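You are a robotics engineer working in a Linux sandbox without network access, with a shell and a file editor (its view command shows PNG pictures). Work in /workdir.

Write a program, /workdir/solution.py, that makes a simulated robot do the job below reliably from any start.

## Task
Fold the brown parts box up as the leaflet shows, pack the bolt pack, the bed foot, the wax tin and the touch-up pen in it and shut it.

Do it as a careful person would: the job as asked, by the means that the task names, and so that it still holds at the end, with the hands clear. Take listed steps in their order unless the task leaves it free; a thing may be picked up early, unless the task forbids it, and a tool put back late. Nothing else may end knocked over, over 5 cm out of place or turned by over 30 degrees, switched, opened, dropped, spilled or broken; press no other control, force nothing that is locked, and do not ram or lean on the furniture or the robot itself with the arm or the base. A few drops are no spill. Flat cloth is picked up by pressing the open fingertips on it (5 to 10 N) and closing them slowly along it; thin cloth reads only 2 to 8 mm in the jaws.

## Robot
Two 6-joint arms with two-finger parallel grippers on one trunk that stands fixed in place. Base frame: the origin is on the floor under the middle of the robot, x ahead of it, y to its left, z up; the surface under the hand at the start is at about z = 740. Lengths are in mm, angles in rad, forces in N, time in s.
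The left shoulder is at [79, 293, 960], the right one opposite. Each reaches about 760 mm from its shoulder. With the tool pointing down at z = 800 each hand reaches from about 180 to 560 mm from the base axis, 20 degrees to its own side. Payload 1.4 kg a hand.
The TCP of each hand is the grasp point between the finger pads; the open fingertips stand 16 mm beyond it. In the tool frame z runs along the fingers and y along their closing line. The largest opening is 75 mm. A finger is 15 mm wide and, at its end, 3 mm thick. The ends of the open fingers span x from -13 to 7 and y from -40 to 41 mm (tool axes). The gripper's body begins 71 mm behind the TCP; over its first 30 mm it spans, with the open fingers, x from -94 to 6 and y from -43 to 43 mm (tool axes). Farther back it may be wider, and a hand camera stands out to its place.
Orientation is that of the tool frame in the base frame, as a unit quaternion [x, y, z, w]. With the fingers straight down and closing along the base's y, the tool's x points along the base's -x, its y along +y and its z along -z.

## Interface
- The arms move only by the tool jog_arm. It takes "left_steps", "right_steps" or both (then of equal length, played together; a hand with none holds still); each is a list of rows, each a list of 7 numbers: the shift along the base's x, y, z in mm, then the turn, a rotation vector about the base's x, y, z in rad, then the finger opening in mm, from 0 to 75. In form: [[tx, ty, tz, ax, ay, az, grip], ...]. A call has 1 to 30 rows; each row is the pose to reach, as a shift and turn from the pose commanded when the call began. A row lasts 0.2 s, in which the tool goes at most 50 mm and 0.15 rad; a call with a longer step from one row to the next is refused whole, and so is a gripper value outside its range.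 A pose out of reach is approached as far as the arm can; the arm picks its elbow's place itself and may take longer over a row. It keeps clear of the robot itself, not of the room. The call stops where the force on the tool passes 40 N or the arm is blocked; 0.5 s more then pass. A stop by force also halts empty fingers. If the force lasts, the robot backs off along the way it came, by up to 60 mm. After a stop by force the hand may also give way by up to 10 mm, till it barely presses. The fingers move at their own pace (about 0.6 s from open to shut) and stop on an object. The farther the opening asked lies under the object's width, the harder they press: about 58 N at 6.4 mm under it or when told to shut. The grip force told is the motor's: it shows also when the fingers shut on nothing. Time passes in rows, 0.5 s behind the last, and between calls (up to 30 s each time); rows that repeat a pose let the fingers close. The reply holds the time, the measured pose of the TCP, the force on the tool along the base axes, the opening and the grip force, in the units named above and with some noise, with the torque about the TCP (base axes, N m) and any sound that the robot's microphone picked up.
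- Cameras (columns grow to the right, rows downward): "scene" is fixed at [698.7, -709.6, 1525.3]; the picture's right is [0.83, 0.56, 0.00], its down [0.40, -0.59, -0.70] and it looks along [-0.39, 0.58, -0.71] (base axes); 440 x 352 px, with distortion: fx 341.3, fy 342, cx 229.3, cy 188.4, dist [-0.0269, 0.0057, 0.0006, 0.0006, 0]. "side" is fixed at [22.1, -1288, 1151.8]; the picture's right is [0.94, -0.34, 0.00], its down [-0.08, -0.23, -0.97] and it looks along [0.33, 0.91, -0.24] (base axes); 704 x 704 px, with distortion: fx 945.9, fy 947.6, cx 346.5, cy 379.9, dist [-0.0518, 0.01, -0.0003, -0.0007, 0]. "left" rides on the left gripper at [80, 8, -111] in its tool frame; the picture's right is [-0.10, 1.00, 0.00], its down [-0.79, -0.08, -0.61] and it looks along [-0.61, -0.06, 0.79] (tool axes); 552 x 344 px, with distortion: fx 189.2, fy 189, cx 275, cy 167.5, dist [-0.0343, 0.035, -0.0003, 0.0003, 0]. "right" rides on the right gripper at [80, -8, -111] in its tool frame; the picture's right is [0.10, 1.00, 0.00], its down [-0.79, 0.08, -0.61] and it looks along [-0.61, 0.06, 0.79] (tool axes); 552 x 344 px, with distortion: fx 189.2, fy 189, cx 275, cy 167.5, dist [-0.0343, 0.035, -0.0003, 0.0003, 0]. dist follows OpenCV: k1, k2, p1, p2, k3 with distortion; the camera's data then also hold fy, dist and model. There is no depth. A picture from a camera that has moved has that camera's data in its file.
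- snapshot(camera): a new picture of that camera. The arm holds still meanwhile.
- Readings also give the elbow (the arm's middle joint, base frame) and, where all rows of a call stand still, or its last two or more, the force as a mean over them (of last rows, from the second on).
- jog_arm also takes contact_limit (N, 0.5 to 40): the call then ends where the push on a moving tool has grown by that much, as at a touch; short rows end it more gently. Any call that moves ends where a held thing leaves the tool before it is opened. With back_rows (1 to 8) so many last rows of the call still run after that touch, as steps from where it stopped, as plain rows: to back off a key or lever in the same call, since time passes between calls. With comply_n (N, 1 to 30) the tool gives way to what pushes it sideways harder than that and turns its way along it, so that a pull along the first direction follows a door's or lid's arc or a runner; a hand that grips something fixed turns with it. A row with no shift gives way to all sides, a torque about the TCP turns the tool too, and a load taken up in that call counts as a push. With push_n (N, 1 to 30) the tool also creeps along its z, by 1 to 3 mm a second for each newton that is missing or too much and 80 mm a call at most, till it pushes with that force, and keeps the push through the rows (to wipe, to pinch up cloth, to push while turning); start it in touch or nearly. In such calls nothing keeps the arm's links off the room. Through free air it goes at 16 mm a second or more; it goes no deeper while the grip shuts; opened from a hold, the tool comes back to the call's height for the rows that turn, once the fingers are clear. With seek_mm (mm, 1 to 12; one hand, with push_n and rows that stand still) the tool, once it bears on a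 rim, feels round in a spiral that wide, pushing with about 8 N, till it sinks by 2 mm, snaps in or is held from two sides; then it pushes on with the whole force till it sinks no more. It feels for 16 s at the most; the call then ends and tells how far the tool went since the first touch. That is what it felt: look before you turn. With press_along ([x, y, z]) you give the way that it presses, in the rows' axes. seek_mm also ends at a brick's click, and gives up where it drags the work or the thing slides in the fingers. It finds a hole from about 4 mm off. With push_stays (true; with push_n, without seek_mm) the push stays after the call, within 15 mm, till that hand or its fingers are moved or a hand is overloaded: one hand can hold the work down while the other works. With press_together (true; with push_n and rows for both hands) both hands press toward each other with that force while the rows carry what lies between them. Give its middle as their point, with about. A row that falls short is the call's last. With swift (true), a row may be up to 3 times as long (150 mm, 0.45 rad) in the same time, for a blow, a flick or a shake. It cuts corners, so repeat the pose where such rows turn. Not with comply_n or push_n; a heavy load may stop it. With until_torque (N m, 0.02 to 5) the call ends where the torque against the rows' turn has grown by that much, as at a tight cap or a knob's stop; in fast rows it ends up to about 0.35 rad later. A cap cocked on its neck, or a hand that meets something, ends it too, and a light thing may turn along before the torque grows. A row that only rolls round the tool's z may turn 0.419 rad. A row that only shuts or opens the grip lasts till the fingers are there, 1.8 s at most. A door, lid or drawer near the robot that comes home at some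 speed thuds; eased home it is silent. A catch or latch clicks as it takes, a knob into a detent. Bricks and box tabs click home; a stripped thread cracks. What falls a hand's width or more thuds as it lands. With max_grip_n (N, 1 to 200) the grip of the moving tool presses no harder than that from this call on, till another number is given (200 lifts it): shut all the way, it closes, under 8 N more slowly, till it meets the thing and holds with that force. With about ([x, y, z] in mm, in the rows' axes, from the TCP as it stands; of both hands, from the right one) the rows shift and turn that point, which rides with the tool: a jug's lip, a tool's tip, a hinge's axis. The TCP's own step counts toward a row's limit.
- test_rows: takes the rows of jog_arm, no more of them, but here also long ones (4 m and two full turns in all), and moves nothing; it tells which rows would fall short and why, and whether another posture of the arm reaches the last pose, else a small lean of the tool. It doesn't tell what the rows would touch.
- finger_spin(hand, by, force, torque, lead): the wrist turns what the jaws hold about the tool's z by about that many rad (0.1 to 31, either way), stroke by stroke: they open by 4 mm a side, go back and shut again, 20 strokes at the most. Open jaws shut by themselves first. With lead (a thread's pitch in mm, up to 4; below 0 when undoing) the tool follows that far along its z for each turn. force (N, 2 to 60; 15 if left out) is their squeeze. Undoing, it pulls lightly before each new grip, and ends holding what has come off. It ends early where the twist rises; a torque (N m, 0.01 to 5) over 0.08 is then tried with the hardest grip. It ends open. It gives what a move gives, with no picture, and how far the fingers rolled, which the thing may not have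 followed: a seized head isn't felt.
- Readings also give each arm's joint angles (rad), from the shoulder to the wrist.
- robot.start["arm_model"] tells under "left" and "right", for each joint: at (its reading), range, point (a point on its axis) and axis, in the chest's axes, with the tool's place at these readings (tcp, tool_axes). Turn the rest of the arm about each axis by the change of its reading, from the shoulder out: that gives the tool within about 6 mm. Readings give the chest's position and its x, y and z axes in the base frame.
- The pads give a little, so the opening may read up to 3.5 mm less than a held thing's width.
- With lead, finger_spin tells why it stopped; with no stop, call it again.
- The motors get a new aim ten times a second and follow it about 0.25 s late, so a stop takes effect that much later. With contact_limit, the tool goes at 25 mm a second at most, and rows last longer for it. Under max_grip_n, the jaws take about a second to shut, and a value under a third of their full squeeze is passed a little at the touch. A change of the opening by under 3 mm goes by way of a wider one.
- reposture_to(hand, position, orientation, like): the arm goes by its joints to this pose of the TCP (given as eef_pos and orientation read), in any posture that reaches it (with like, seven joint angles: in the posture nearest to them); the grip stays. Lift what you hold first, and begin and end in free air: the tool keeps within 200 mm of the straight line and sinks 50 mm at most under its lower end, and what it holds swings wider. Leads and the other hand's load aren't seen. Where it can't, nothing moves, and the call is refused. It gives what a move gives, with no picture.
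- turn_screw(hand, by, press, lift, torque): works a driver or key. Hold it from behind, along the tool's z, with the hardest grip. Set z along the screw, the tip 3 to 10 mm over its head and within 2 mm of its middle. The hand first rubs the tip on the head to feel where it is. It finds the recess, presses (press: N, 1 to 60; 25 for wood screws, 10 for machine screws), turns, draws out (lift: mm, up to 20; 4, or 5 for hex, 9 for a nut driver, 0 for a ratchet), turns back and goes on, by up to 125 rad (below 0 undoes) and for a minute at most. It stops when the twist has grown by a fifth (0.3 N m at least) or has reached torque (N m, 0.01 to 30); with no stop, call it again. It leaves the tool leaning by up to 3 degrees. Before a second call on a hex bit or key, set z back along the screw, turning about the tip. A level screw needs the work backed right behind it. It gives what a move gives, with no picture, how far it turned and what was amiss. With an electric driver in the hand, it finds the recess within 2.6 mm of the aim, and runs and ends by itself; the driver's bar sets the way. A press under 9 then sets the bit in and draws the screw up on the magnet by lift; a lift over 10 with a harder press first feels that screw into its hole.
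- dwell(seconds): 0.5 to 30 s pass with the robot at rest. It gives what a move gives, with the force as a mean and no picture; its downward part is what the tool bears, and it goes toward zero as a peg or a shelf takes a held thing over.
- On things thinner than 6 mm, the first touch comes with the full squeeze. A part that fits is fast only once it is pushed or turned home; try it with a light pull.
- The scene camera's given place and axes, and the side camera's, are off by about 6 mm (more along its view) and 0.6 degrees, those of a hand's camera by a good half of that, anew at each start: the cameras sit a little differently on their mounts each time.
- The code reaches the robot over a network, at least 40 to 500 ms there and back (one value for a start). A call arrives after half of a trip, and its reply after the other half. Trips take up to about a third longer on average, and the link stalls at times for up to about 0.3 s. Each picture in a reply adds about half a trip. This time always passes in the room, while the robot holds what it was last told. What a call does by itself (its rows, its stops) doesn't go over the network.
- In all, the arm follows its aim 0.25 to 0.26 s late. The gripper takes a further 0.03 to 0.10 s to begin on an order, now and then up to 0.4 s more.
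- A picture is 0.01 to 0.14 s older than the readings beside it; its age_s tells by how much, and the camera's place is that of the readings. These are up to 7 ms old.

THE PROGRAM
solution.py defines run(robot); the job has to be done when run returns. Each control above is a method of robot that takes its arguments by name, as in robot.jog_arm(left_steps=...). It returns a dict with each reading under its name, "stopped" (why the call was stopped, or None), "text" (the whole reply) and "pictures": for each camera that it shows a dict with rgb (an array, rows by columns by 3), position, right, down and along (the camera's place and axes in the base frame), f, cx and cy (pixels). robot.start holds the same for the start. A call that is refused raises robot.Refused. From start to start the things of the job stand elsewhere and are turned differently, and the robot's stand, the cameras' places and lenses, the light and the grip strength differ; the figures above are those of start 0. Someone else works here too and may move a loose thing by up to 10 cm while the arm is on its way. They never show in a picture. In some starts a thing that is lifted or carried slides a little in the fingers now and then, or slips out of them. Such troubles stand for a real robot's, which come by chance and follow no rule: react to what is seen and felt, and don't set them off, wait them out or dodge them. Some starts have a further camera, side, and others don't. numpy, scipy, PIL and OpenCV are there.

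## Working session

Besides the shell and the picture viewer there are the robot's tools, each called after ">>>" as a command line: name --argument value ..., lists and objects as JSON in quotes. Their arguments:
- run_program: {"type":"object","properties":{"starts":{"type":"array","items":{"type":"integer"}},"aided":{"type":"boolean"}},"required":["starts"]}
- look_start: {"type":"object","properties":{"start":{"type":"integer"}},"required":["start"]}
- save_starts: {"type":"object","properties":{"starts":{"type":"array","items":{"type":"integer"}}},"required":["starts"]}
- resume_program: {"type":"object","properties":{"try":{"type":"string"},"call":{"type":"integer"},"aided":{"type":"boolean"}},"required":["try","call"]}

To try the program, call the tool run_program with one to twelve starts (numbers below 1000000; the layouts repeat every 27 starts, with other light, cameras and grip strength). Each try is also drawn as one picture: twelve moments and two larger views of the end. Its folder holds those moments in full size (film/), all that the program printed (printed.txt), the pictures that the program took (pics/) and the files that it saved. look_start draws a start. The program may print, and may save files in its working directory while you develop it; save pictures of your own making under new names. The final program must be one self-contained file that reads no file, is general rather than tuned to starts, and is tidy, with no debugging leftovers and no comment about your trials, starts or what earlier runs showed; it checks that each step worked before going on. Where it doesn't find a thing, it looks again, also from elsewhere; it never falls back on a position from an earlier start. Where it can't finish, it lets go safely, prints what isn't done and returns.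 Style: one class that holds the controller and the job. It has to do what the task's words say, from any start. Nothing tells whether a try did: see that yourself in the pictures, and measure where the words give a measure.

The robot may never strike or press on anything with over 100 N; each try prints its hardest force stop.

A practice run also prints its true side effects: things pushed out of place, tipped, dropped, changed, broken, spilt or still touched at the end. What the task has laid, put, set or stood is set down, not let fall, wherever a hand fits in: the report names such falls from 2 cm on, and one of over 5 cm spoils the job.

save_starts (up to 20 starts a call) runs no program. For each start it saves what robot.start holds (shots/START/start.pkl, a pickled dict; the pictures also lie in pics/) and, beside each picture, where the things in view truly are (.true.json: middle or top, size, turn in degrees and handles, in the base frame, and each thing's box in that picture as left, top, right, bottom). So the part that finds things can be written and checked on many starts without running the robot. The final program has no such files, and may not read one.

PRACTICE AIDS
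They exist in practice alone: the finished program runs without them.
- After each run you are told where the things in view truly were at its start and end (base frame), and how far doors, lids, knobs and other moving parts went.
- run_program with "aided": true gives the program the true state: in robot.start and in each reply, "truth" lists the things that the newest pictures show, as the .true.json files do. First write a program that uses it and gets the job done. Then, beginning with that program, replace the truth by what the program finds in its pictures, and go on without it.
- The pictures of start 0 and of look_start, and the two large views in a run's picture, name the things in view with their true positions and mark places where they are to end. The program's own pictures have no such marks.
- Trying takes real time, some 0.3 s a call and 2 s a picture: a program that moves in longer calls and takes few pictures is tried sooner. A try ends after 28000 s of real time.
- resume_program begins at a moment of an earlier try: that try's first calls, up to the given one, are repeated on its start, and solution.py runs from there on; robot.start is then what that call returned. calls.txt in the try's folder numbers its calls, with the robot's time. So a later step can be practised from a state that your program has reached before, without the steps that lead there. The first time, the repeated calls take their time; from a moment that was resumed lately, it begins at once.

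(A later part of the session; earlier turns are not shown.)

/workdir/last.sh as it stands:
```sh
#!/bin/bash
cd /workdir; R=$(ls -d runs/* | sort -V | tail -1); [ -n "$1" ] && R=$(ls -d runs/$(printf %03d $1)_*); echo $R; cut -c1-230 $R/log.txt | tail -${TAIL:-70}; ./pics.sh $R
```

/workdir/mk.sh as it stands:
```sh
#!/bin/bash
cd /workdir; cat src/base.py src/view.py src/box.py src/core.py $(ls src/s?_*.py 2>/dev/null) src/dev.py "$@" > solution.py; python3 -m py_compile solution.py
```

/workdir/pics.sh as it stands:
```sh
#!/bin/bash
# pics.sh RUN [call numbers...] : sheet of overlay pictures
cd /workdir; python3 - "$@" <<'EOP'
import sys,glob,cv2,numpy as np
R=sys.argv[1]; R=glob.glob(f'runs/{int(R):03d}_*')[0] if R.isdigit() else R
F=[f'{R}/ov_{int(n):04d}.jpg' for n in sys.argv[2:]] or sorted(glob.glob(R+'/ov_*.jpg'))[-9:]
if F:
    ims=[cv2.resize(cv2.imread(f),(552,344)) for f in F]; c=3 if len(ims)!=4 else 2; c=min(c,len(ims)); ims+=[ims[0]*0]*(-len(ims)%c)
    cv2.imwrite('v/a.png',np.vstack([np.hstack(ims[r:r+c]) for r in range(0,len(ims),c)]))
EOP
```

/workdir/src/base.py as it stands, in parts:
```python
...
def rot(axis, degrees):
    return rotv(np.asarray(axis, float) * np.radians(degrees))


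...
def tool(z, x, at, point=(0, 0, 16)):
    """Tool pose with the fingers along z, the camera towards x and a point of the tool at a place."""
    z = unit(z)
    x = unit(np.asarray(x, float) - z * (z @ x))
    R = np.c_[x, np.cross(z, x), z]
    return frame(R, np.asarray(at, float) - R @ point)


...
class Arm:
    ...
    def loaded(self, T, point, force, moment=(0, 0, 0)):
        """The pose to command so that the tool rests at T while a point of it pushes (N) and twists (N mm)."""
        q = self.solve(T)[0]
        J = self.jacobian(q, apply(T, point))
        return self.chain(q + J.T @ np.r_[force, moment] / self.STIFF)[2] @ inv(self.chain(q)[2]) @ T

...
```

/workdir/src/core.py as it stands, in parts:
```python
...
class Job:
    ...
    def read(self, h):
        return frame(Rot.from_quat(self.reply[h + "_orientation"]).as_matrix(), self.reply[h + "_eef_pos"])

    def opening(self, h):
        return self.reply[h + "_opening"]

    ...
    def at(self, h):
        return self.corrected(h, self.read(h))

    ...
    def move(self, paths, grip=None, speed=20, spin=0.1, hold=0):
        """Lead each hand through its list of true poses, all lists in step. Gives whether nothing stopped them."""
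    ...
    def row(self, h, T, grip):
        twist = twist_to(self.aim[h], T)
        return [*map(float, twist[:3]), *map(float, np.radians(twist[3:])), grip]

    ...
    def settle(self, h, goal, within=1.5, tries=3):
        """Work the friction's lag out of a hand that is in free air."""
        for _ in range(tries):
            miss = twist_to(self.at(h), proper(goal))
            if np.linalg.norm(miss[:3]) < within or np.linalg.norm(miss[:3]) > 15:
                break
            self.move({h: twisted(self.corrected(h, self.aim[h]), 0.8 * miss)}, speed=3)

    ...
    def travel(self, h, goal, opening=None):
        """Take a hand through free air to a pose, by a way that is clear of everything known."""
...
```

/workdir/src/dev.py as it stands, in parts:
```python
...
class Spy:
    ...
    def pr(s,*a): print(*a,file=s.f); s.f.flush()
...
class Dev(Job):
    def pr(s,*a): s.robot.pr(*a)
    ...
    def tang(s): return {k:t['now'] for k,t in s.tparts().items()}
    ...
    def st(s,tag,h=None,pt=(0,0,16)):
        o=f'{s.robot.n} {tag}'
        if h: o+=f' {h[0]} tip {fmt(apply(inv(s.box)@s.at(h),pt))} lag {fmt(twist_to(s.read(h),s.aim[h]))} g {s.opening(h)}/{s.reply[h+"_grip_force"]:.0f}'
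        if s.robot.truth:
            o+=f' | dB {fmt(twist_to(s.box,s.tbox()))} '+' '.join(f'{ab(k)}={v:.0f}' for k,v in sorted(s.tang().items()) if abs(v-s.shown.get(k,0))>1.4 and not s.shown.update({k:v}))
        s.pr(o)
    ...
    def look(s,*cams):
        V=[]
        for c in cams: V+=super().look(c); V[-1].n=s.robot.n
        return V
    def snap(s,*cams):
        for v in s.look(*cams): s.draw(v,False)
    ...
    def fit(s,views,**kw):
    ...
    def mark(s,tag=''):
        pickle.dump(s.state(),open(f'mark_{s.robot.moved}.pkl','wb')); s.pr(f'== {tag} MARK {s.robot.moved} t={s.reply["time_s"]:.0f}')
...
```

```bash
cd /workdir; cat src/core.py src/dev.py x1.py 2>/dev/null || cat src/x1.py
```

```text
class Failed(Exception):
    """A step did not work."""


class Job:
    """The controller and the job."""
    FLAWS = {"left": slice(0, 18), "right": slice(18, 36), "scene": slice(36, 42), "side": slice(42, 48)}

    def __init__(self, robot):
        self.robot, self.reply = robot, robot.start
        self.arm = {h: Arm(robot.start["arm_model"][h], np.array([0, 0, 960.0])) for h in HANDS}
        self.aim = {h: self.read(h) for h in HANDS}
        self.grip = {h: self.opening(h) for h in HANDS}
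        self.fixed = [camera for camera in ("scene", "side") if camera in robot.start["pictures"]]
        self.flaws, self.flaws_known = np.zeros(48), np.eye(48)
        self.mount = {}
        for h in HANDS:
            view = View(robot.start["pictures"][h])
            self.mount[h] = camera_mount(view, inv(self.read(h)) @ view.pose, self.opening(h))
        self.box, self.angles = None, dict.fromkeys(PANELS, 0.0)
        self.items = {}

    # Readings

    def read(self, h):
        return frame(Rot.from_quat(self.reply[h + "_orientation"]).as_matrix(), self.reply[h + "_eef_pos"])

    def opening(self, h):
        return self.reply[h + "_opening"]

    def corrected(self, h, T, sign=1):
        """The true pose that goes with a reading, or with sign -1 the reading that goes with a true pose."""
        return twisted(proper(T), sign * self.arm[h].flaws(T) @ self.flaws[self.FLAWS[h]])

    def at(self, h):
        return self.corrected(h, self.read(h))

    def maps(self, box=None, **angles):
        return fold(self.box if box is None else box, {**self.angles, **angles})

    # Seeing

    def look(self, *cameras):
        views = []
        for camera in cameras:
            view = View(self.robot.snapshot(camera=camera)["pictures"][camera])
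            view.camera = camera
            if camera in HANDS:
                view.tool = self.read(camera)
                view.flaws = self.arm[camera].flaws(view.tool)
            else:
                view.tool = view.pose
                view.flaws = np.kron(np.eye(2), view.pose[:3, :3]) * (5, 5, 10, 0.5, 0.5, 0.5)
            view.pose = self.camera_pose(view, self.flaws)
            for h in HANDS:
                if h == camera:
                    view.hide_fingers(self.mount[h], self.opening(h))
                else:
                    view.hide_balls(self.arm[h].balls(self.at(h), self.opening(h)))
            views.append(view)
        return views

    def camera_pose(self, view, flaws, play=0):
        pose = twisted(view.tool, view.flaws @ flaws[self.FLAWS[view.camera]] + play)
        return pose @ self.mount.get(view.camera, np.eye(4))

    def fit(self, views, shift=8, turn=3, lift=0, learn=False, **loose):
        """Fit the box to pictures; the arguments tell how far its place and each crease's angle may be off.

        Gives, for each panel, how many of its edge points were in sight and how many of them were found.
        """
        names, box, angles = list(loose), self.box, dict(self.angles)
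        spread = np.r_[shift, shift, lift + 0.3, lift / 3 + 0.1, lift / 2 + 0.1, turn, list(loose.values())]
        own = 48 + len(spread)
        play = [np.repeat([0.8, 0.15], 3) * (1 if view.camera in HANDS else 0.1) for view in views]
        prior = np.eye(own + 6 * len(views))
        prior[:48, :48] = self.flaws_known
        x = np.zeros(len(prior))

        def state(x):
            step = x[48:own] * spread
            return twisted(box, step[:6]), {**angles, **{n: angles[n] + d for n, d in zip(names, step[6:])}}

        def camera(x, i):
            return self.camera_pose(views[i], self.flaws + x[:48], x[own + 6 * i:own + 6 * i + 6] * play[i])
        steps = 0.01 * np.eye(len(x))
        start = placed(fold(box, angles), RIM_PANEL, RIM)
        doubt = np.sqrt(sum((((placed(fold(*state(steps[k])), RIM_PANEL, RIM) - start) * 100) ** 2).sum(1)
                            for k in range(48, own)) + (100 if learn else 9))
        for share in (2, 1.5, 1.1, 0.8, 0.5, 0.3, 0.2, 0.1, 0.1):
            maps = fold(*state(x))
            varied = {k: fold(*state(x + steps[k])) for k in range(48, own)}
            rows, misses, weights, scales, panels = [], [], [], [], []
            for i, view in enumerate(views):
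                pose = camera(x, i)
                index, flat, found, normals, weight = card_edges(view, pose, maps, np.maximum(share * doubt, 3))
                points = placed(maps, RIM_PANEL[index], flat)
                pixels = view.project(points, pose)
                J = np.zeros((len(index), len(x)))
                for k, other in varied.items():
                    J[:, k] = ((view.project(placed(other, RIM_PANEL[index], flat), pose) - pixels) * normals).sum(1)
                for k in [*range(48)[self.FLAWS[view.camera]], *range(own + 6 * i, own + 6 * i + 6)]:
                    J[:, k] = ((view.project(points, camera(x + steps[k], i)) - pixels) * normals).sum(1)
                pixel = np.linalg.norm(points - pose[:3, 3], axis=1) / view.focal[0]
                noise = np.hypot(0.7, 0.6 / pixel)
                rows.append(100 * J / noise[:, None])
                misses.append(((found - pixels) * normals).sum(1) / noise)
                scales.append(np.maximum(share * doubt[index] / pixel / noise / 5, 0.8))
                weights.append(weight)
                panels.append(RIM_PANEL[index])
            J, miss, weight, scale, panel = map(np.concatenate, (rows, misses, weights, scales, panels))
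            step = np.zeros(len(x))
            for widen in (4, 2, 1, 1, 1):
                trust = weight ** 2 / (1 + ((miss - J @ step) / (widen * scale)) ** 2) ** 2 / scale
                known = prior + J.T @ (trust[:, None] * J)
                step = np.linalg.solve(known, J.T @ (trust * miss) - prior @ x)
            x += step
        self.box, self.angles = state(x)
        for i, view in enumerate(views):
            view.pose = camera(x, i)
        if learn:
            self.flaws, self.flaws_known = self.flaws + x[:48], np.linalg.inv(np.linalg.inv(known)[:48, :48])
        good = (weight > 0) & (abs(miss - J @ step) < 2)
        return {name: (int((panel == i).sum()), int(good[panel == i].sum())) for i, name in enumerate(PANELS)}

    # Moving

    def move(self, paths, grip=None, speed=20, spin=0.1, hold=0):
        """Lead each hand through its list of true poses, all lists in step. Gives whether nothing stopped them."""
        paths = {h: [self.corrected(h, T, -1) for T in np.reshape(path, (-1, 4, 4))] or [self.aim[h]]
                 for h, path in paths.items()}
        grips = {h: np.atleast_1d((grip or {}).get(h, self.grip[h])) for h in paths}
        rows, last = [], {h: self.aim[h] for h in paths}
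        for k in range(max(map(len, paths.values()))):
            goal = {h: path[min(k, len(path) - 1)] for h, path in paths.items()}
            self.grip.update({h: float(grips[h][min(k, len(grips[h]) - 1)]) for h in paths})
            ways = [np.linalg.norm(twist_to(last[h], goal[h]).reshape(2, 3), axis=1) for h in paths]
            count = int(np.max(np.array(ways) / (speed, np.degrees(spin)))) + 1
            rows += [{h: (blend(last[h], goal[h], (i + 1) / count), self.grip[h]) for h in paths} for i in range(count)]
            last = goal
        rows += rows[-1:] * hold
        self.heard = ""
        for i in range(0, len(rows), 30):
            batch = rows[i:i + 30]
            self.reply = self.robot.jog_arm(**{h + "_steps": [self.row(h, *row[h]) for row in batch] for h in paths})
            self.heard += self.reply["text"]
            for h in paths:
                short = self.reply["stopped"] or h + " hand out of reach" in self.reply["text"]
                self.aim[h] = self.read(h) if short else batch[-1][h][0]
            if self.reply["stopped"] or "out of reach" in self.reply["text"]:
                return False
        return True

    def row(self, h, T, grip):
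        twist = twist_to(self.aim[h], T)
        return [*map(float, twist[:3]), *map(float, np.radians(twist[3:])), grip]

    def fingers(self, h, opening):
        self.move({h: []}, {h: opening})
        return self.opening(h)

    def settle(self, h, goal, within=1.5, tries=3):
        """Work the friction's lag out of a hand that is in free air."""
        for _ in range(tries):
            miss = twist_to(self.at(h), proper(goal))
            if np.linalg.norm(miss[:3]) < within or np.linalg.norm(miss[:3]) > 15:
                break
            self.move({h: twisted(self.corrected(h, self.aim[h]), 0.8 * miss)}, speed=3)

    def room(self, h, T, opening, maps, other):
        """How much more clearance than it needs a hand's arm has at a pose."""
        reach = self.arm[h].solve(T)[1]
        if reach < 0.02:
            return 1000 * (reach - 0.02)
        balls = self.arm[h].balls(T, opening)
        rooms = [stand_gap(balls) - 8, np.min(balls[:, 2] - balls[:, 3]) - TABLE - 10, gap(balls, other) - 30]
        rooms += [gap(balls, np.array([[*place[:2], TABLE, 50]])) for place in self.items.values()]
        if maps:
            near = balls[np.linalg.norm(balls[:, :3] - self.box[:3, 3], axis=1) < 450]
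            rooms += [panel_gap(near, maps[name], name).min() - 12 for name in PANELS if len(near)]
        return min(rooms)

    def travel(self, h, goal, opening=None):
        """Take a hand through free air to a pose, by a way that is clear of everything known."""
        arm, o = self.arm[h], other_hand(h)
        opening = self.grip[h] if opening is None else opening
        other = np.vstack([self.arm[o].balls(T, self.opening(o)) for T in (self.at(o), self.aim[o])])
        maps, wide = None if self.box is None else self.maps(), max(opening, self.opening(h))
        ends = [self.corrected(h, self.aim[h]), proper(goal)]
        first, last = (arm.solve(T)[0] for T in ends)
        slack = [min(0, self.room(h, T, wide, maps, other)) - 1 for T in ends]

        def poses(vias):
            stops = [first, *vias, last]
            return [arm.chain(a + (b - a) * s)[2] for a, b in zip(stops, stops[1:])
                    for s in np.linspace(0, 1, int(abs(b - a).max() / 0.06) + 2)[1:]]

        def clear(path):
            for T in path[len(path) // 2::4] + path:
                allowed = min([0] + [s for s, end in zip(slack, ends) if np.linalg.norm(twist_to(T, end)) < 35])
                if self.room(h, T, wide, maps, other) < allowed:
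                    return False
            return True

        def ways():
            yield []
            chance = np.random.default_rng(0)
            for size in np.linspace(30, 200, 250):
                vias = []
                for share in sorted(chance.choice([0, 0.3, 0.5, 0.7, 1], chance.integers(1, 4), replace=False)):
                    T = arm.chain(first + share * (last - first))[2]
                    wander = chance.normal(size=6) * size * (0.4, 0.4, 0.3, 0.1, 0.1, 0.1)
                    vias.append(arm.solve(twisted(shifted(T, size * (0.6 * Z - 0.3 * T[:3, 2])), wander)))
                if all(reach > 0.05 for _, reach in vias):
                    yield [q for q, _ in vias]
        for vias in ways():
            path = poses(vias)
            if clear(path):
                if not self.move({h: path[:-1] + [goal]}, {h: opening}, speed=45, spin=0.14):
                    raise Failed(f"the {h} hand was stopped on its way")
                return
        raise Failed(f"the {h} hand found no clear way")

import pickle, glob, time, traceback
np.set_printoptions(suppress=True,precision=1,linewidth=200,legacy='1.25')
NAMES={'front wall':'front','wall top':'top','inner wall':'inner','back wall':'back','lid':'lid','lid flap':'flap'}
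for _w,_m in (('left','-'),('right','+')): NAMES.update({_w+' side':'side'+_m,_w+' front ear':'front ear'+_m,_w+' back ear':'back ear'+_m,_w+' lid wing':'wing'+_m})
def ab(n): return n.replace('front ear','fe').replace('back ear','be').replace('side','s').replace('wing','w')
def fmt(v,d=0): return ','.join(f'{x:.{d}f}' for x in np.ravel(v))
class Spy:
    def __init__(s,robot):
        s.r=robot; s.start=robot.start; s.Refused=robot.Refused; s.n=0; s.log=[]; s.truth={}; s.age={}; s.f=open('log.txt','w'); s.note(robot.start); s.moved=0; s.bad=0
    def pr(s,*a): print(*a,file=s.f); s.f.flush()
    def note(s,r):
        for t in r.get('truth') or []: s.truth[t['name']]=t; s.age[t['name']]=s.n
    def __getattr__(s,name):
        def call(**kw):
            r=getattr(s.r,name)(**kw); s.n+=1; s.note(r)
            if name=='jog_arm':
                s.moved=s.n
                extra=[l for l in r['text'].split('\n') if not l.startswith(('left_','right_','chest','time_s','left joints','right joints','stops so far'))]
                if extra: s.pr('  !!',s.n,[x.replace('hand out of reach, approached as far as the arm can','OOR')[:130] for x in extra])
            s.log.append(dict(n=s.n,name=name,kw=kw,r={k:v for k,v in r.items() if k!='pictures'}))
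            return r
        return call
class Dev(Job):
    def pr(s,*a): s.robot.pr(*a)
    def tparts(s):
        flip=s.box is not None and np.linalg.det(s.box)<0; o={}
        for n,t in s.robot.truth.items():
            if n[16:] in NAMES and s.robot.age[n]>=s.robot.moved:
                k=NAMES[n[16:]]; o[k.translate(str.maketrans('+-','-+')) if flip else k]=t
        return o
    def tang(s): return {k:t['now'] for k,t in s.tparts().items()}
    def tbox(s):
        b=s.robot.truth['brown parts box']; P=s.tparts(); flip=s.box is not None and np.linalg.det(s.box)<0
        a=[(0,0,1.5)];w=[b['centre']]
        for k,t in P.items():
            if PANELS[k][0]=='base':
                u=np.cross(PANELS[k][2],Z)*(-1 if flip else 1)
                for d in (-60,60): a.append(PANELS[k][1]+d*u); w.append(np.array(t['pivot'])+d*np.array(t['axis']))
        S=np.diag([-1. if flip else 1,1,1])
        if len(a)<3: return frame(rot(Z,b['yaw'])@S,[*b['centre'][:2],740])
        a=np.array(a)@S;w=np.array(w);R=Rot.align_vectors(w-w.mean(0),a-a.mean(0))[0].as_matrix()
        return frame(R@S,w.mean(0)-R@a.mean(0))
    def st(s,tag,h=None,pt=(0,0,16)):
        o=f'{s.robot.n} {tag}'
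        if h: o+=f' {h[0]} tip {fmt(apply(inv(s.box)@s.at(h),pt))} lag {fmt(twist_to(s.read(h),s.aim[h]))} g {s.opening(h)}/{s.reply[h+"_grip_force"]:.0f}'
        if s.robot.truth:
            o+=f' | dB {fmt(twist_to(s.box,s.tbox()))} '+' '.join(f'{ab(k)}={v:.0f}' for k,v in sorted(s.tang().items()) if abs(v-s.shown.get(k,0))>1.4 and not s.shown.update({k:v}))
        s.pr(o)
    shown={}; pics=[]
    def look(s,*cams):
        V=[]
        for c in cams: V+=super().look(c); V[-1].n=s.robot.n
        return V
    def snap(s,*cams):
        for v in s.look(*cams): s.draw(v,False)
    def draw(s,v,model=True):
        im=v.rgb.astype(np.uint8).copy()
        if model:
            maps=s.maps(); i,flat,found,n,w=card_edges(v,v.pose,maps,np.full(len(RIM),3.))
            for u,ww in zip(v.project(placed(maps,RIM_PANEL[i],flat)),w): cv2.circle(im,tuple(u.round().astype(int).tolist()),1 if v.camera in HANDS else 0,(0,255,0) if ww>.7 else (0,0,255) if ww else (255,0,0),-1)
        if v.camera not in HANDS and s.box is not None:
            c=v.project(apply(s.box,[0,40,30])); k=np.linalg.norm(v.pose[:3,3]-s.box[:3,3])/v.focal[0]/1.0
            im=cv2.warpAffine(im,np.array([[k,0,276-k*c[0]],[0,k,172-k*c[1]]]),(552,344),flags=cv2.INTER_CUBIC)
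        cv2.imwrite(f'ov_{v.n:04d}.jpg',cv2.putText(im,f'{v.n} {v.camera}',(5,20),0,.6,(255,0,0),2)[...,::-1],[1,93])
    def fit(s,views,**kw):
        b0,a0=s.box,dict(s.angles); t=time.time()
        pickle.dump(dict(state=s.state(),kw=kw,views=[{**{k:x for k,x in v.__dict__.items() if k not in('log','traits')},'rgb':v.rgb.round().astype(np.uint8)} for v in views],tang=s.tang(),tbox=s.tbox() if s.robot.truth else None),open(f'fit_{s.robot.n:04d}.pkl','wb')) if SAVEFIT else 0
        r=super().fit(views,**kw); T=s.tang()
        o=f'{s.robot.n} fit {sum(x[1] for x in r.values())}/{sum(x[0] for x in r.values())} box {fmt(s.box[:3,3])},{np.degrees(np.arctan2(s.box[1,0],s.box[0,0])):.0f} moved {fmt(twist_to(b0,s.box)[[0,1,5]])}'
        if s.robot.truth: o+=f' err {fmt(twist_to(s.box,s.tbox()))}'
        s.pr(o,*[f'{ab(k)}={s.angles[k]:.0f}'+(f'({T[k]:.0f})' if k in T else '') for k in kw if k in PANELS])
        for v in views: s.draw(v)
        return r
    def state(s): return {k:v for k,v in s.__dict__.items() if k not in('robot','arm')}
    def mark(s,tag=''):
        pickle.dump(s.state(),open(f'mark_{s.robot.moved}.pkl','wb')); s.pr(f'== {tag} MARK {s.robot.moved} t={s.reply["time_s"]:.0f}')
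    def cheat(s):
        s.box=s.tbox(); s.angles.update(s.tang())
SAVEFIT=True
def run(robot):
    spy=Spy(robot)
    if 'RESUME' in globals():
        j=Dev.__new__(Dev); j.__dict__.update(pickle.load(open(glob.glob(f'/workdir/runs/{RESUME[0]:03d}_*')[0]+f'/mark_{RESUME[1]}.pkl','rb'))); j.robot=spy; j.arm={h:Arm(j.model[h],np.array([0,0,960.])) for h in HANDS}; spy.n=spy.moved=RESUME[1]; spy.note(robot.start)
    else: j=Dev(spy); j.model=robot.start['arm_model']
    try: main(j)
    except Exception: spy.pr('\n'.join(l[:150] for l in traceback.format_exc().split('\n') if l.strip(' ~^'))[-600:])
    pickle.dump(spy.log,open('log.pkl','wb'))
def main(j):
    j.survey(); j.mark('survey'); j.pr(j.flaws)
    h='left'; A=j.arm[h]
    def trial(name,local,g0,g1,f):
        j.pr('---',name)
        j.travel(h,shifted(j.box@local,25*Z),g0); j.fit(j.look(h)); T=j.box@local
        j.move({h:shifted(T,7*Z)},speed=8); j.settle(h,shifted(T,7*Z),1); j.st('above',h)
        Tl=A.loaded(T,[0,0,16],-f*Z); j.move({h:Tl},speed=4); j.st('down',h)
        j.move({h:[Tl]*6},{h:np.linspace(g0,g1,7)[1:]},hold=1); j.st('grip',h); j.snap(h)
        j.move({h:[T,shifted(T,30*Z)]},speed=5,hold=25); j.st('lift',h); j.snap(h)
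        j.move({h:T},speed=5); j.fingers(h,g0); j.move({h:shifted(T,30*Z)}); j.fit(j.look(h),shift=15,turn=5)
    trial('notch',tool(-Z,-X,[-113,158,0]),0,30,3)
    trial('slit',tool(-Z,Y,[-118,120,0]),70,36,6)
    trial('corner',tool(-Z,[-1,1,0],[-124,132,0]),70,30,3)
```

```bash
cd /workdir; cat src/view.py src/s1_find.py util.py; ./pics.sh 23 37 38 40 52 53 55 66 67 69; ls runs/023_start0 | head -50
```

```text
def nudged(T, step):
    """T moved in its own frame by a turn (degrees) and a shift (mm)."""
    return T @ frame(rotv(np.radians(step[:3])), step[3:6])


def along_line(corners, step):
    """Points spread over a chain of edges, and the direction of the edge at each."""
    points, ways = [], []
    for a, b in zip(corners, corners[1:]):
        count = int(round(np.linalg.norm(b - a) / step))
        points += [a + (b - a) * (i + 0.5) / count for i in range(count)]
        ways += [unit(b - a)] * count
    return np.reshape(points, (-1, 3)), np.reshape(ways, (-1, 3))


class View:
    """A picture together with its camera."""

    def __init__(self, picture):
        self.rgb = cv2.GaussianBlur(np.asarray(picture["rgb"], np.float32), (0, 0), 0.7)
        self.log = np.log(self.rgb + 6)
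        warmth = self.log[..., 0] - self.log[..., 2]
        self.traits = np.dstack([np.clip(np.minimum(warmth, 2 - warmth), 0, 0.8), self.log.mean(2)])
        self.hidden = np.zeros(warmth.shape, np.uint8)
        self.camera = self.tool = None
        axes = np.array([picture["right"], picture["down"], picture["along"]]).T
        self.pose = frame(Rot.from_matrix(axes).as_matrix(), picture["position"])
        self.focal = np.array([picture["f"], picture.get("fy", picture["f"])])
        self.centre = np.array([picture["cx"], picture["cy"]])
        self.dist = np.array(picture.get("dist", [0] * 5), float)

    def project(self, points, pose=None):
        p = apply(inv(self.pose if pose is None else pose), points)
        depth = np.maximum(p[..., 2], 1e-3)
        x, y = np.clip(p[..., 0] / depth, -5, 5), np.clip(p[..., 1] / depth, -5, 5)
        k1, k2, p1, p2, k3 = self.dist
        r = x * x + y * y
        radial = 1 + r * (k1 + r * (k2 + r * k3))
        return self.centre + self.focal * np.stack([x * radial + 2 * p1 * x * y + p2 * (r + 2 * x * x),
                                                    y * radial + p1 * (r + 2 * y * y) + 2 * p2 * x * y], -1)

    def rays(self, pixels):
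        flat = (np.reshape(pixels, (-1, 1, 2)) - self.centre) / self.focal
        flat = cv2.undistortPoints(flat, np.eye(3), self.dist)[:, 0]
        return np.c_[flat, np.ones(len(flat))] @ self.pose[:3, :3].T

    def on_level(self, pixels, z):
        """Where the rays of these pixels meet a level plane."""
        rays = self.rays(pixels)
        return self.pose[:3, 3] + rays * (z - self.pose[2, 3]) / np.minimum(rays[:, 2:], -1e-3)

    def shows(self, pixels, margin=3):
        return ((pixels >= margin) & (pixels < np.array(self.rgb.shape[1::-1]) - 1 - margin)).all(-1)

    @staticmethod
    def sample(image, pixels):
        pixels = np.clip(pixels, -1e3, 1e4).astype(np.float32)
        return cv2.remap(image, pixels[..., 0], pixels[..., 1], cv2.INTER_LINEAR, borderMode=cv2.BORDER_REPLICATE)

    def hide_balls(self, balls):
        depth = apply(inv(self.pose), balls[:, :3])[:, 2]
        balls, depth = balls[depth > 40], depth[depth > 40]
        for pixel, radius in zip(self.project(balls[:, :3]), self.focal[0] * (balls[:, 3] + 8) / depth + 3):
            if abs(pixel).max() < 2000:
                cv2.circle(self.hidden, tuple(int(c) for c in pixel), int(radius), 255, -1)

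    def hide_fingers(self, mount, opening):
        mask = np.zeros_like(self.hidden)
        body = [(7, y, z) for y in (-58, 58) for z in (-62, -100)] + [(-60, y, -110) for y in (-60, 60)]
        cv2.fillConvexPoly(mask, cv2.convexHull(self.project(np.array(body), mount).astype(np.int32)), 255)
        for side in (1, -1):
            root = (np.array([(-40, 0, -70), (6, 26, -72), (6, 28, -57)]) + (0, opening / 2, 0)) * (1, side, 1)
            outline = self.project(np.vstack([finger_outline(side, opening), root]), mount)
            cv2.fillPoly(mask, [outline.round().astype(np.int32)], 255)
        self.hidden |= cv2.dilate(mask, np.ones((9, 9), np.uint8))

    def across(self, points, ways, inner, reach, pose=None):
        """Lines of pixels across edges, from the side of the inner points outwards: pixels, normals, offsets."""
        pixels = self.project(points, pose)
        normals = unit(self.project(points + ways, pose) - pixels + 1e-9)[:, ::-1] * (1, -1)
        normals *= np.where(((self.project(inner, pose) - pixels) * normals).sum(1) > 0, -1, 1)[:, None]
        offsets = np.arange(-reach, reach + 0.01, 0.25)
        return pixels[:, None] + offsets[:, None] * normals[:, None], normals, offsets


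def finger_outline(side, opening):
    """The edge of a finger as its own hand's camera sees it, in the tool's frame."""
    corners = [(6, 24.7, -52), (6, 9.6, -16), (6, 6.7, -6), (6, 3, 15.6), (6, 0, 15.6), (-3, 0, 15.6),
               (-10.3, 0, 8), (-18.3, 0, -2), (-37.4, 0, -32)]
    return (np.array(corners) + (0, opening / 2, 0)) * (1, side, 1)


def camera_mount(view, nominal, opening):
    """The hand camera's true pose in the tool's frame, from where the fingers show in its picture."""
    parts = [along_line(finger_outline(side, opening), 1.5) for side in (1, -1)]
    points, ways = (np.vstack(both) for both in zip(*parts))
    side = np.sign(points[:, 1:2])
    inner = points + np.where(points[:, :1] > 5.9, -side * Y - 0.3 * Z, side * Y)
    step = np.zeros(6)
    for reach in (12, 7, 4, 3, 3):
        lines, normals, _ = view.across(points, ways, inner, reach, nudged(nominal, step))
        profile = view.sample(view.rgb, lines).mean(2)
        rise = profile[:, 8:] - profile[:, :-8]
        found, ok = lines[np.arange(len(lines)), rise.argmax(1) + 4], rise.max(1) > 14

        def misfit(step):
            off = ((view.project(points, nudged(nominal, step)) - found) * normals).sum(1)[ok]
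            return np.r_[soften(off, max(0.5, reach / 6)), step / [0.2, 0.2, 0.2, 2, 2, 3.6]]
        step = least_squares(misfit, step).x
    return nudged(nominal, step)


def soften(misfit, scale):
    """Residuals whose squares grow ever more slowly beyond a scale."""
    return np.sign(misfit) * scale * np.sqrt(np.log1p((misfit / scale) ** 2))

    # Finding the blank

    def guess_blank(self, views):
        """Match the flat blank's outline with what is card-coloured on the table."""
        cell = 5
        grid = np.stack(np.meshgrid(np.arange(0, 950, cell), np.arange(-750, 750, cell), [TABLE], indexing="ij"), -1)
        grid, votes = grid[:, :, 0], 0
        for view in views:
            pixels = view.project(grid)
            seen = view.shows(pixels) & (view.sample(view.hidden, pixels) == 0)
            warmth = view.sample(view.traits, pixels)[..., 0]
            middle = seen & (abs(grid[..., 0] - 500) < 150)
            if middle.sum() > 100:
                votes = votes + seen * np.where(warmth > np.percentile(warmth[middle], 30) + 0.28, 1.0, -1.0)
        best = (-np.inf, None)
        for yaw in range(0, 360, 3):
            shape = np.zeros((165, 165), np.uint8)
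            for _, _, _, outline in PANELS.values():
                corners = (outline @ rot(Z, yaw)[:2, :2].T)[:, ::-1] / cell + 82
                cv2.fillConvexPoly(shape, (16 * corners).astype(np.int32), 1, shift=4)
            pattern = 2.0 * shape - cv2.dilate(shape, np.ones((11, 11), np.uint8))
            score = cv2.filter2D(votes, -1, pattern, borderType=cv2.BORDER_CONSTANT)
            if score.max() > best[0]:
                best = score.max(), frame(rot(Z, yaw), grid.reshape(-1, 3)[score.argmax()])
        self.box = best[1] if best[1][0, 0] > 0 else best[1] * (-1, 1, 1, 1)

    def gaze(self, h, lean, camera, target, distance=170):
        """A pose to look at a place on the table from; y counts towards the hand's own side."""
        own = (1, 1 if h == "left" else -1, 1)
        return tool(np.multiply([*lean, -1], own), np.multiply([*camera, 0], own),
                    np.multiply([*target, TABLE], own), (-10, 0, distance))

    def rest(self, h):
        self.travel(h, self.gaze(h, (0.15, -0.5), (-1, 1), (400, 130), 250), 75)

    def survey(self):
        """Find the blank, and learn from pictures of it how far the arms and cameras are off."""
        views = self.look(*self.fixed, *HANDS)
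        for h in sorted(HANDS, key=lambda h: abs(self.at(h)[1, 3])):
            self.rest(h)
        for h in HANDS:
            for pose in (((0, -0.8), (0, 1), (380, -20)), ((0.6, -0.6), (0.5, 1), (500, 20)),
                         ((0.1, -0.1), (-1, 0.3), (370, 110)), ((0.7, -0.2), (-1, -0.6), (460, 90))):
                self.travel(h, self.gaze(h, *pose))
                views += self.look(h)
            self.rest(h)
        views += self.look(*self.fixed, *HANDS)
        self.guess_blank(views)
        self.fit(views, learn=True)
import numpy as np, cv2, json, pickle
def proj(c,P):
    P=np.asarray(P,float); d=P-np.asarray(c['position'])
    z=d@np.asarray(c['along']); x=d@np.asarray(c['right'])/z; y=d@np.asarray(c['down'])/z
    k1,k2,p1,p2,k3=c.get('dist',[0]*5); r2=x*x+y*y; f=1+k1*r2+k2*r2*r2+k3*r2**3
    xd=x*f+2*p1*x*y+p2*(r2+2*x*x); yd=y*f+p1*(r2+2*y*y)+2*p2*x*y
    u=c['f']*xd+c['cx']; v=c.get('fy',c['f'])*yd+c['cy']
    u=np.where(z>1,u,-1e4)
    return np.stack([u,v],-1)
def truth(i):
    T={}
    for c in ['scene','left','right','side']:
        for t in json.load(open(f'shots/{i}/pics/000_{c}.true.json'))['things']: T[t['name']]=t
    return T
def start(i): return pickle.load(open(f'shots/{i}/start.pkl','rb'))
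def boxframe(T):
    b=T['brown parts box']; c=np.array(b['centre'],float)
    ref={'lid flap':(0,351.7),'lid':(0,239.2),'inner wall':(0,-179.5),'wall top':(0,-151.2),'front wall':(0,-122.1),'back wall':(0,122.3),'left side':(-117.3,0),'right side':(117.3,0),'left lid wing':(-107.2,242.6),'right lid wing':(107.2,242.6),'left front ear':(-117,-122.5),'right front ear':(117,-122.5),'left back ear':(-117,121.7),'right back ear':(117,121.7)}
    A=[(0,0)];B=[c[:2]]
    for n,p in ref.items():
        if 'brown parts box '+n in T: A.append(p);B.append(T['brown parts box '+n]['centre'][:2])
    A=np.array(A,float);B=np.array(B,float);a=A-A.mean(0);bb=B-B.mean(0)
    th=np.arctan2((a[:,0]*bb[:,1]-a[:,1]*bb[:,0]).sum(),(a*bb).sum())
    R=np.array([[np.cos(th),-np.sin(th),0],[np.sin(th),np.cos(th),0],[0,0,1]])
    o=np.r_[B.mean(0)-R[:2,:2]@A.mean(0),740]
    return o,R
import sys,glob
exec(open('/workdir/src/base.py').read())
def loadrun(R):
    if isinstance(R,int): R=glob.glob(f'/workdir/runs/{R:03d}_*')[0]
    d=pickle.load(open(R+'/log.pkl','rb'))
    snaps=[l for l in d['log'] if l['kind']=='snap']
    files=sorted([f for f in glob.glob(R+'/pics/*.png')],key=lambda f:int(f.split('/')[-1].split('_')[0]))[-len(snaps):] if snaps else []
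    for l,f in zip(snaps,files):
        assert f.endswith(l['cam']+'.png'),(f,l['cam'])
        l['pic']['rgb']=cv2.imread(f)[...,::-1].copy(); l['file']=f
    d['snaps']=snaps
    return d
def readpose(r,h): return frame(Rot.from_quat(r[h+'_orientation']).as_matrix(), r[h+'_eef_pos'])
def sheet(ims,cols,name='v/a.png',scale=1):
    H=max(i.shape[0] for i in ims);W=max(i.shape[1] for i in ims)
    ims=[cv2.copyMakeBorder(i,0,H-i.shape[0],0,W-i.shape[1],0) for i in ims]
    ims+= [np.zeros_like(ims[0])]*(-len(ims)%cols)
    o=np.vstack([np.hstack(ims[r:r+cols]) for r in range(0,len(ims),cols)])
    if scale!=1: o=cv2.resize(o,None,fx=scale,fy=scale,interpolation=cv2.INTER_AREA if scale<1 else cv2.INTER_CUBIC)
    cv2.imwrite('/workdir/'+name,o[...,::-1])
def top(c,x=(0,900),y=(-650,650),s=4,z=740):
    Xg,Yg=np.meshgrid(np.arange(x[1],x[0],-s),np.arange(y[1],y[0],-s),indexing='ij')
    uv=proj(c,np.stack([Xg,Yg,0*Xg+z],-1)).astype(np.float32)
    return cv2.remap(c['rgb'],uv[...,0],uv[...,1],cv2.INTER_LINEAR)
exec(''.join(open(f).read() for f in ['/workdir/src/view.py','/workdir/src/box.py','/workdir/src/core.py']+sorted(glob.glob('/workdir/src/s?_*.py'))+['/workdir/src/dev.py']))
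ARM={h:Arm(start(7)['arm_model'][h],np.array([0,0,960.])) for h in HANDS}
np.set_printoptions(suppress=True,precision=2,linewidth=200,legacy='1.25')
calls.txt
film
film.png
fit_0030.pkl
fit_0032.pkl
fit_0044.pkl
fit_0046.pkl
fit_0059.pkl
fit_0061.pkl
fit_0073.pkl
log.pkl
log.txt
mark_26.pkl
ov_0001.jpg
ov_0002.jpg
ov_0003.jpg
ov_0004.jpg
ov_0008.jpg
ov_0010.jpg
ov_0012.jpg
ov_0014.jpg
ov_0018.jpg
ov_0020.jpg
ov_0022.jpg
ov_0024.jpg
ov_0027.jpg
ov_0028.jpg
ov_0029.jpg
ov_0030.jpg
ov_0032.jpg
ov_0037.jpg
ov_0040.jpg
ov_0044.jpg
ov_0046.jpg
ov_0052.jpg
ov_0055.jpg
ov_0059.jpg
ov_0061.jpg
ov_0066.jpg
ov_0069.jpg
ov_0073.jpg
pics
printed.txt
solution.py[ WARN:0@0.011] global loadsave.cpp:275 findDecoder imread_('runs/023_start0/ov_0038.jpg'): can't open/read file: check file path/integrity
Traceback (most recent call last):
  File "<stdin>", line 5, in <module>
cv2.error: OpenCV(4.12.0) /io/opencv/modules/imgproc/src/resize.cpp:4208: error: (-215:Assertion failed) !ssize.empty() in function 'resize'
```

View /workdir/start0/pics/000_scene.png

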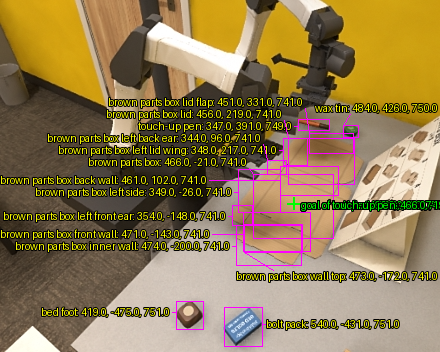

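View /workdir/start0/pics/000_side.png

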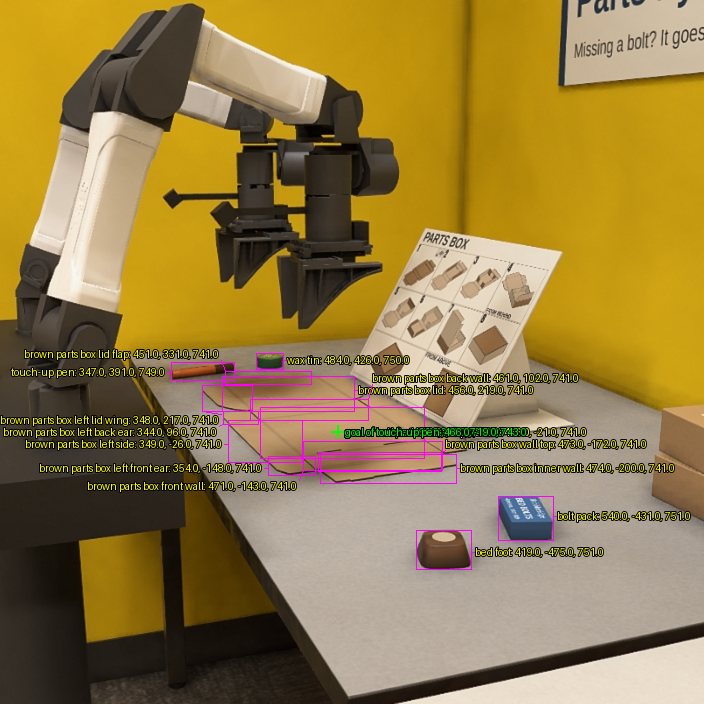

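```bash
cd /workdir
cat > x2.py <<'E'
RESUME=(23,26)
def main(j):
    h='right'; A=j.arm[h]
    def pose(x,y,g,roll,z=3,end=-1):
        R=rot(X,roll*end)
        return j.box@tool(R@-Z,-X,[x,y*-end,z],(0,-end*g/2,16))
    def trial(x,tilt,f,top):
        j.pr('---',x,tilt,f,top)
        j.travel(h,pose(x,-82,75,-tilt,35),75); j.fit(j.look(h),shift=4,turn=1)
        T=pose(x,-82,75,-tilt,10); j.move({h:T},speed=8); j.settle(h,T,1); j.st('above',h,(0,-37.5,16))
        T=A.loaded(pose(x,-82,75,-tilt),[0,0,16],-f*Z); j.move({h:T},speed=6); j.st('down',h,(0,-37.5,16))
        T=A.loaded(pose(x,-83,68,-tilt),[0,0,16],-f*Z); j.move({h:T},{h:68},hold=2); j.snap(h); j.st('grip',h,(0,-34,16))
        last=-tilt
        for r in (10,22,top):
            rs=np.linspace(last,r,6)[1:]; last=r; gs=68-8*(rs+tilt)/35
            j.move({h:[A.loaded(pose(x,-83-(68-g)*.6,g,a),[0,g/2,16],-f*.7*Z) for a,g in zip(rs,gs)]},{h:gs}); j.snap(h); j.st(f'roll {r}',h,(0,gs[-1]/2,16))
        j.move({h:pose(x,-86,60,top)}); j.move({h:pose(x,-84,75,top,6)},{h:75},hold=2); j.move({h:pose(x,-84,75,top,60)}); j.snap(h); j.st('off',h)
    trial(-113,3,14,38)
    trial(113,3,10,38)
E
./mk.sh x2.py
```

```text
(no output)
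```

>>> resume_program --try "023_start0" --call 26 --aided true

```text
start 0: the program ran to its end; ended at 78 s after 19 calls; force stops 0; side effects: none; picture: runs/024_start0/film.png
truly, at the start (base frame, mm): brown parts box middle [466.0, -21.0, 741.0], turned 3.0 degrees; bolt pack middle [540.0, -431.0, 751.0], turned -109.0 degrees; brown parts box inside top [466.0, -19.0, 743.0], turned 3.0 degrees; bed foot middle [419.0, -475.0, 751.0], turned 164.0 degrees; wax tin middle [484.0, 426.0, 750.0], turned 46.0 degrees; touch-up pen middle [347.0, 391.0, 749.0], turned 100.0 degrees; brown parts box left front ear middle [354.0, -148.0, 741.0], turned to -0.0 degrees (shut 90.0, open 0.0); brown parts box left lid wing middle [348.0, 217.0, 741.0], turned to 0.0 degrees (shut 90.0, open 0.0); brown parts box left back ear middle [344.0, 96.0, 741.0], turned to 0.0 degrees (shut 90.0, open 0.0); brown parts box lid middle [456.0, 219.0, 741.0], turned to 0.0 degrees (shut 90.0, open 0.0); brown parts box wall top middle [473.0, -172.0, 741.0], turned to -0.0 degrees (shut 90.0, open 0.0); brown parts box inner wall middle [474.0, -200.0, 741.0], turned to 0.0 degrees (shut 90.0, open 0.0); brown parts box front wall middle [471.0, -143.0, 741.0], turned to -0.0 degrees (shut 90.0, open 0.0); brown parts box back wall middle [461.0, 102.0, 741.0], turned to -0.0 degrees (shut 90.0, open 0.0); brown parts box left side middle [349.0, -26.0, 741.0], turned to 0.0 degrees (shut 90.0, open 0.0); brown parts box lid flap middle [451.0, 331.0, 741.0], turned to 0.0 degrees (shut 90.0, open 0.0)
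truly, at the end (base frame, mm): brown parts box middle [465.0, -26.0, 741.0], turned 3.0 degrees; bolt pack middle [540.0, -431.0, 751.0], turned -109.0 degrees; brown parts box inside top [465.0, -24.0, 743.0], turned 3.0 degrees; bed foot middle [419.0, -475.0, 751.0], turned 164.0 degrees; wax tin middle [484.0, 426.0, 750.0], turned 46.0 degrees; touch-up pen middle [347.0, 391.0, 749.0], turned 100.0 degrees; brown parts box left front ear middle [355.0, -154.0, 742.0], turned to 0.5 degrees (shut 90.0, open 0.0); brown parts box left side middle [348.0, -32.0, 741.0], turned to 0.0 degrees (shut 90.0, open 0.0); brown parts box front wall middle [472.0, -148.0, 742.0], turned to 0.0 degrees (shut 90.0, open 0.0); brown parts box wall top middle [473.0, -177.0, 742.0], turned to -0.0 degrees (shut 90.0, open 0.0); brown parts box inner wall middle [475.0, -205.0, 742.0], turned to -0.0 degrees (shut 90.0, open 0.0); brown parts box left lid wing middle [346.0, 211.0, 742.0], turned to 0.0 degrees (shut 90.0, open 0.0); brown parts box left back ear middle [342.0, 90.0, 742.0], turned to 0.0 degrees (shut 90.0, open 0.0); brown parts box lid middle [453.0, 213.0, 741.0], turned to 0.0 degrees (shut 90.0, open 0.0); brown parts box right front ear middle [589.0, -142.0, 742.0], turned to 0.0 degrees (shut 90.0, open 0.0); brown parts box lid flap middle [447.0, 325.0, 741.0], turned to 0.0 degrees (shut 90.0, open 0.0)
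truly, parts that move: brown parts box left front ear turns from 90 (shut) to 0 (open) degrees: -0 at the start, -0 to 0.5 on the way, 0.5 at the end; brown parts box left lid wing turns from 90 (shut) to 0 (open) degrees: 0 at the start, 0 to 0 on the way, 0 at the end; brown parts box left back ear turns from 90 (shut) to 0 (open) degrees: 0 at the start, 0 to 0 on the way, 0 at the end; brown parts box lid turns from 90 (shut) to 0 (open) degrees: 0 at the start, 0 to 0 on the way, 0 at the end; brown parts box wall top turns from 90 (shut) to 0 (open) degrees: -0 at the start, -0 to -0 on the way, -0 at the end; brown parts box inner wall turns from 90 (shut) to 0 (open) degrees: 0 at the start, 0 to 0 on the way, -0 at the end; brown parts box front wall turns from 90 (shut) to 0 (open) degrees: -0 at the start, -0 to -0 on the way, 0 at the end; brown parts box back wall turns from 90 (shut) to 0 (open) degrees: -0 at the start, -0 to -0 on the way, -0 at the end
```

```bash
cd /workdir; ./last.sh
```

```text
runs/024_start0
--- -113 3 14 38
28 fit 205/218 box 465,-20,740,3 moved -2,1,0 err 1,-1,-1,-0,-0,-1
32 above r tip -114,-157,5 lag -0,-1,-2,-0,0,0 g 75.0/0 | dB 1,-1,-1,-0,-0,-1 
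33 down r tip -113,-160,-0 lag -7,-7,-24,-2,1,0 g 74.9/0 | dB 1,-1,-1,-0,-0,-1 
35 grip r tip -113,-155,-0 lag -7,-6,-23,-2,1,0 g 68.5/3 | dB 1,-3,0,0,-0,-0 
37 roll 10 r tip -113,-87,3 lag -3,-2,-18,-2,-0,-0 g 65.0/0 | dB 1,-4,0,-0,-1,0 
39 roll 22 r tip -112,-88,4 lag -0,5,-23,1,-1,-1 g 61.8/0 | dB 1,-6,0,0,-0,-0 
41 roll 38 r tip -112,-87,5 lag 3,12,-33,3,-2,-2 g 58.7/0 | dB 1,-6,0,0,-0,-0 
45 off r tip -113,-115,79 lag -1,1,4,1,-0,-0 g 75.0/0 | dB 0,-6,-1,-0,-0,0 
--- 113 3 10 38
Traceback (most recent call last):
  File "solution.py", line 811, in run
    try: main(j)
  File "solution.py", line 832, in main
    trial(113,3,10,38)
  File "solution.py", line 822, in trial
    j.travel(h,pose(x,-82,75,-tilt,35),75); j.fit(j.look(h),shift=4,turn=1)
  File "solution.py", line 675, in travel
    raise Failed(f"the {h} hand found no clear way")
<run_path>.Failed: the right hand found no clear way
```

```bash
cd /workdir; python3 -c "
import cv2,glob,numpy as np
F=sorted(glob.glob('runs/024_start0/pics/*.png')); print(F)
ims=[cv2.resize(cv2.imread(f)[110:230,180:380],None,fx=3.5,fy=3.5,interpolation=cv2.INTER_CUBIC) for f in F[-5:-1]]
cv2.imwrite('v/a.png',np.vstack([np.hstack(ims[:2]),np.hstack(ims[2:])]))"
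```

```text
['runs/024_start0/pics/036_right.png', 'runs/024_start0/pics/045_right.png', 'runs/024_start0/pics/047_right.png', 'runs/024_start0/pics/049_right.png', 'runs/024_start0/pics/052_right.png', 'runs/024_start0/pics/056_right.png']
```

View /workdir/v/a.png

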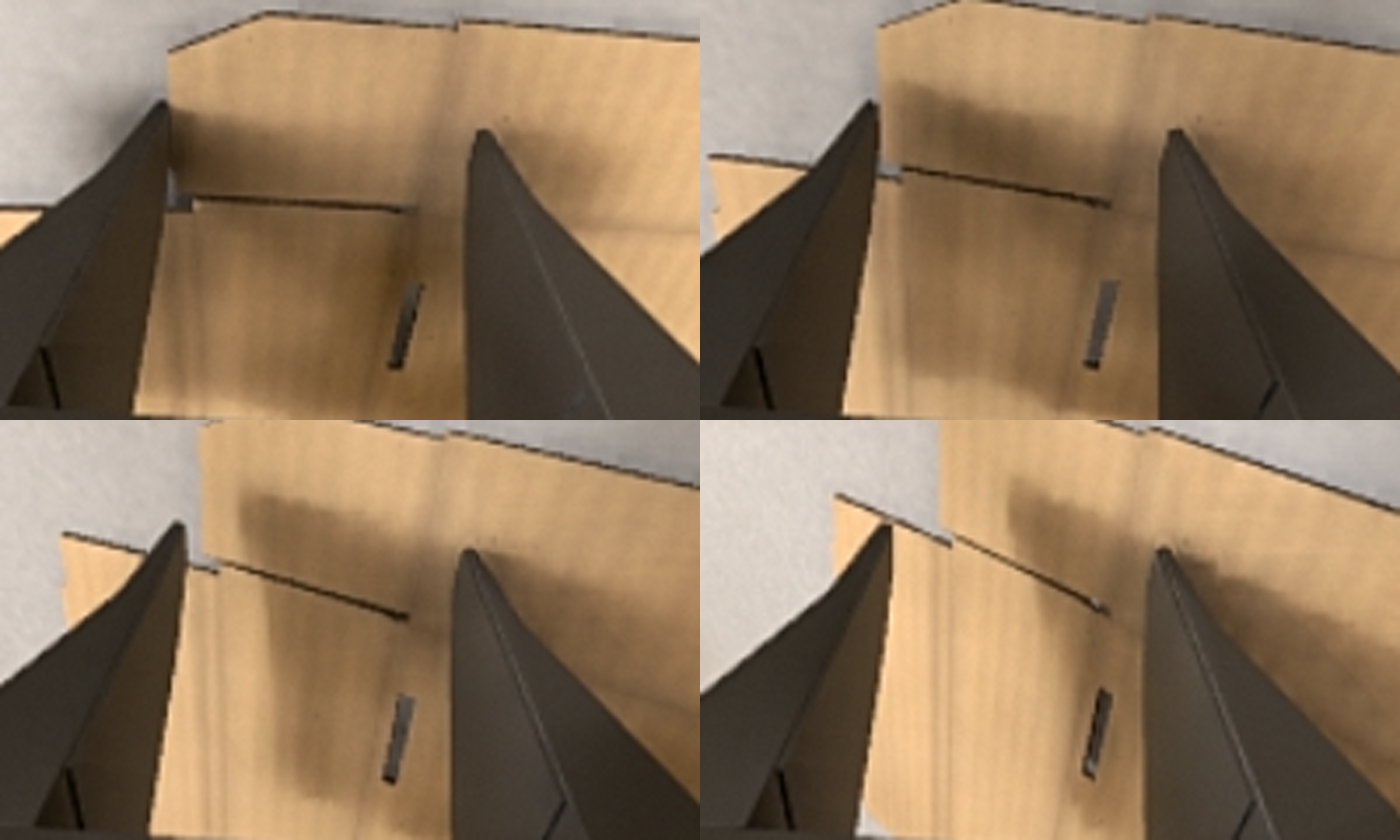

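```bash
cd /workdir; python3 - <<'E'
s=open('src/core.py').read()
s=s.replace('spin=0.1, hold=0):','spin=0.1, hold=0, **options):')
s=s.replace('''            self.reply = self.robot.jog_arm(**{h + "_steps": [self.row(h, *row[h]) for row in batch] for h in paths})
''','''            steps = {h + "_steps": [self.row(h, *row[h]) for row in batch] for h in paths}
            self.reply = self.robot.jog_arm(**steps, **options)
''')
open('src/core.py','w').write(s)
E
cat > x2.py <<'E'
RESUME=(23,26)
def main(j):
    h='right'; A=j.arm[h]
    def pose(x,y,g,roll,z=3,end=-1):
        R=rot(X,roll*end)
        return j.box@tool(R@-Z,-X,[x,y*-end,z],(0,-end*g/2,16))
    def tl(): return f'roll {np.degrees(np.arcsin(-j.at(h)[2,1])):.1f}'
    def trial(x,tilt,f,n,top):
        j.pr('---',x,tilt,f,n,top)
        j.travel(h,pose(x,-80,75,-tilt,35),75); j.fit(j.look(h),shift=8,turn=2)
        T=pose(x,-80,75,-tilt,10); j.move({h:T},speed=8); j.settle(h,T,1)
        T=A.loaded(pose(x,-80,75,-tilt),[0,20,16],-f*Z); j.move({h:T},speed=6); j.st('down '+tl(),h,(0,-37.5,16))
        T=A.loaded(pose(x,-81,71,-tilt),[0,20,16],-f*Z); j.move({h:T},{h:55},hold=6,max_grip_n=n); j.snap(h); g=j.opening(h); j.st('grip '+tl(),h,(0,-g/2,16))
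        last=-tilt
        for r in (4,10,22,top):
            if j.opening(h)<57: break
            rs=np.linspace(last,r,5)[1:]; last=r
            j.move({h:[A.loaded(pose(x,-81,71,a),[0,g/2,16],-f*.8*Z) for a in rs]}); j.snap(h); j.st(tl(),h,(0,j.opening(h)/2,16))
        j.move({h:pose(x,-81,71,last)}); j.move({h:pose(x,-81,75,last,6)},{h:75},hold=2); j.move({h:pose(x,-81,75,last,60)}); j.snap(h); j.st('off',h)
        return j.tang()['front ear-']>5
    for a in ((-113,2.5,20,8,38),(-113,1.5,20,8,38),(-113,3.5,25,12,38),(-113,2.5,25,15,38)):
        if trial(*a): j.mark(); break
E
./mk.sh x2.py
```

```text
(no output)
```

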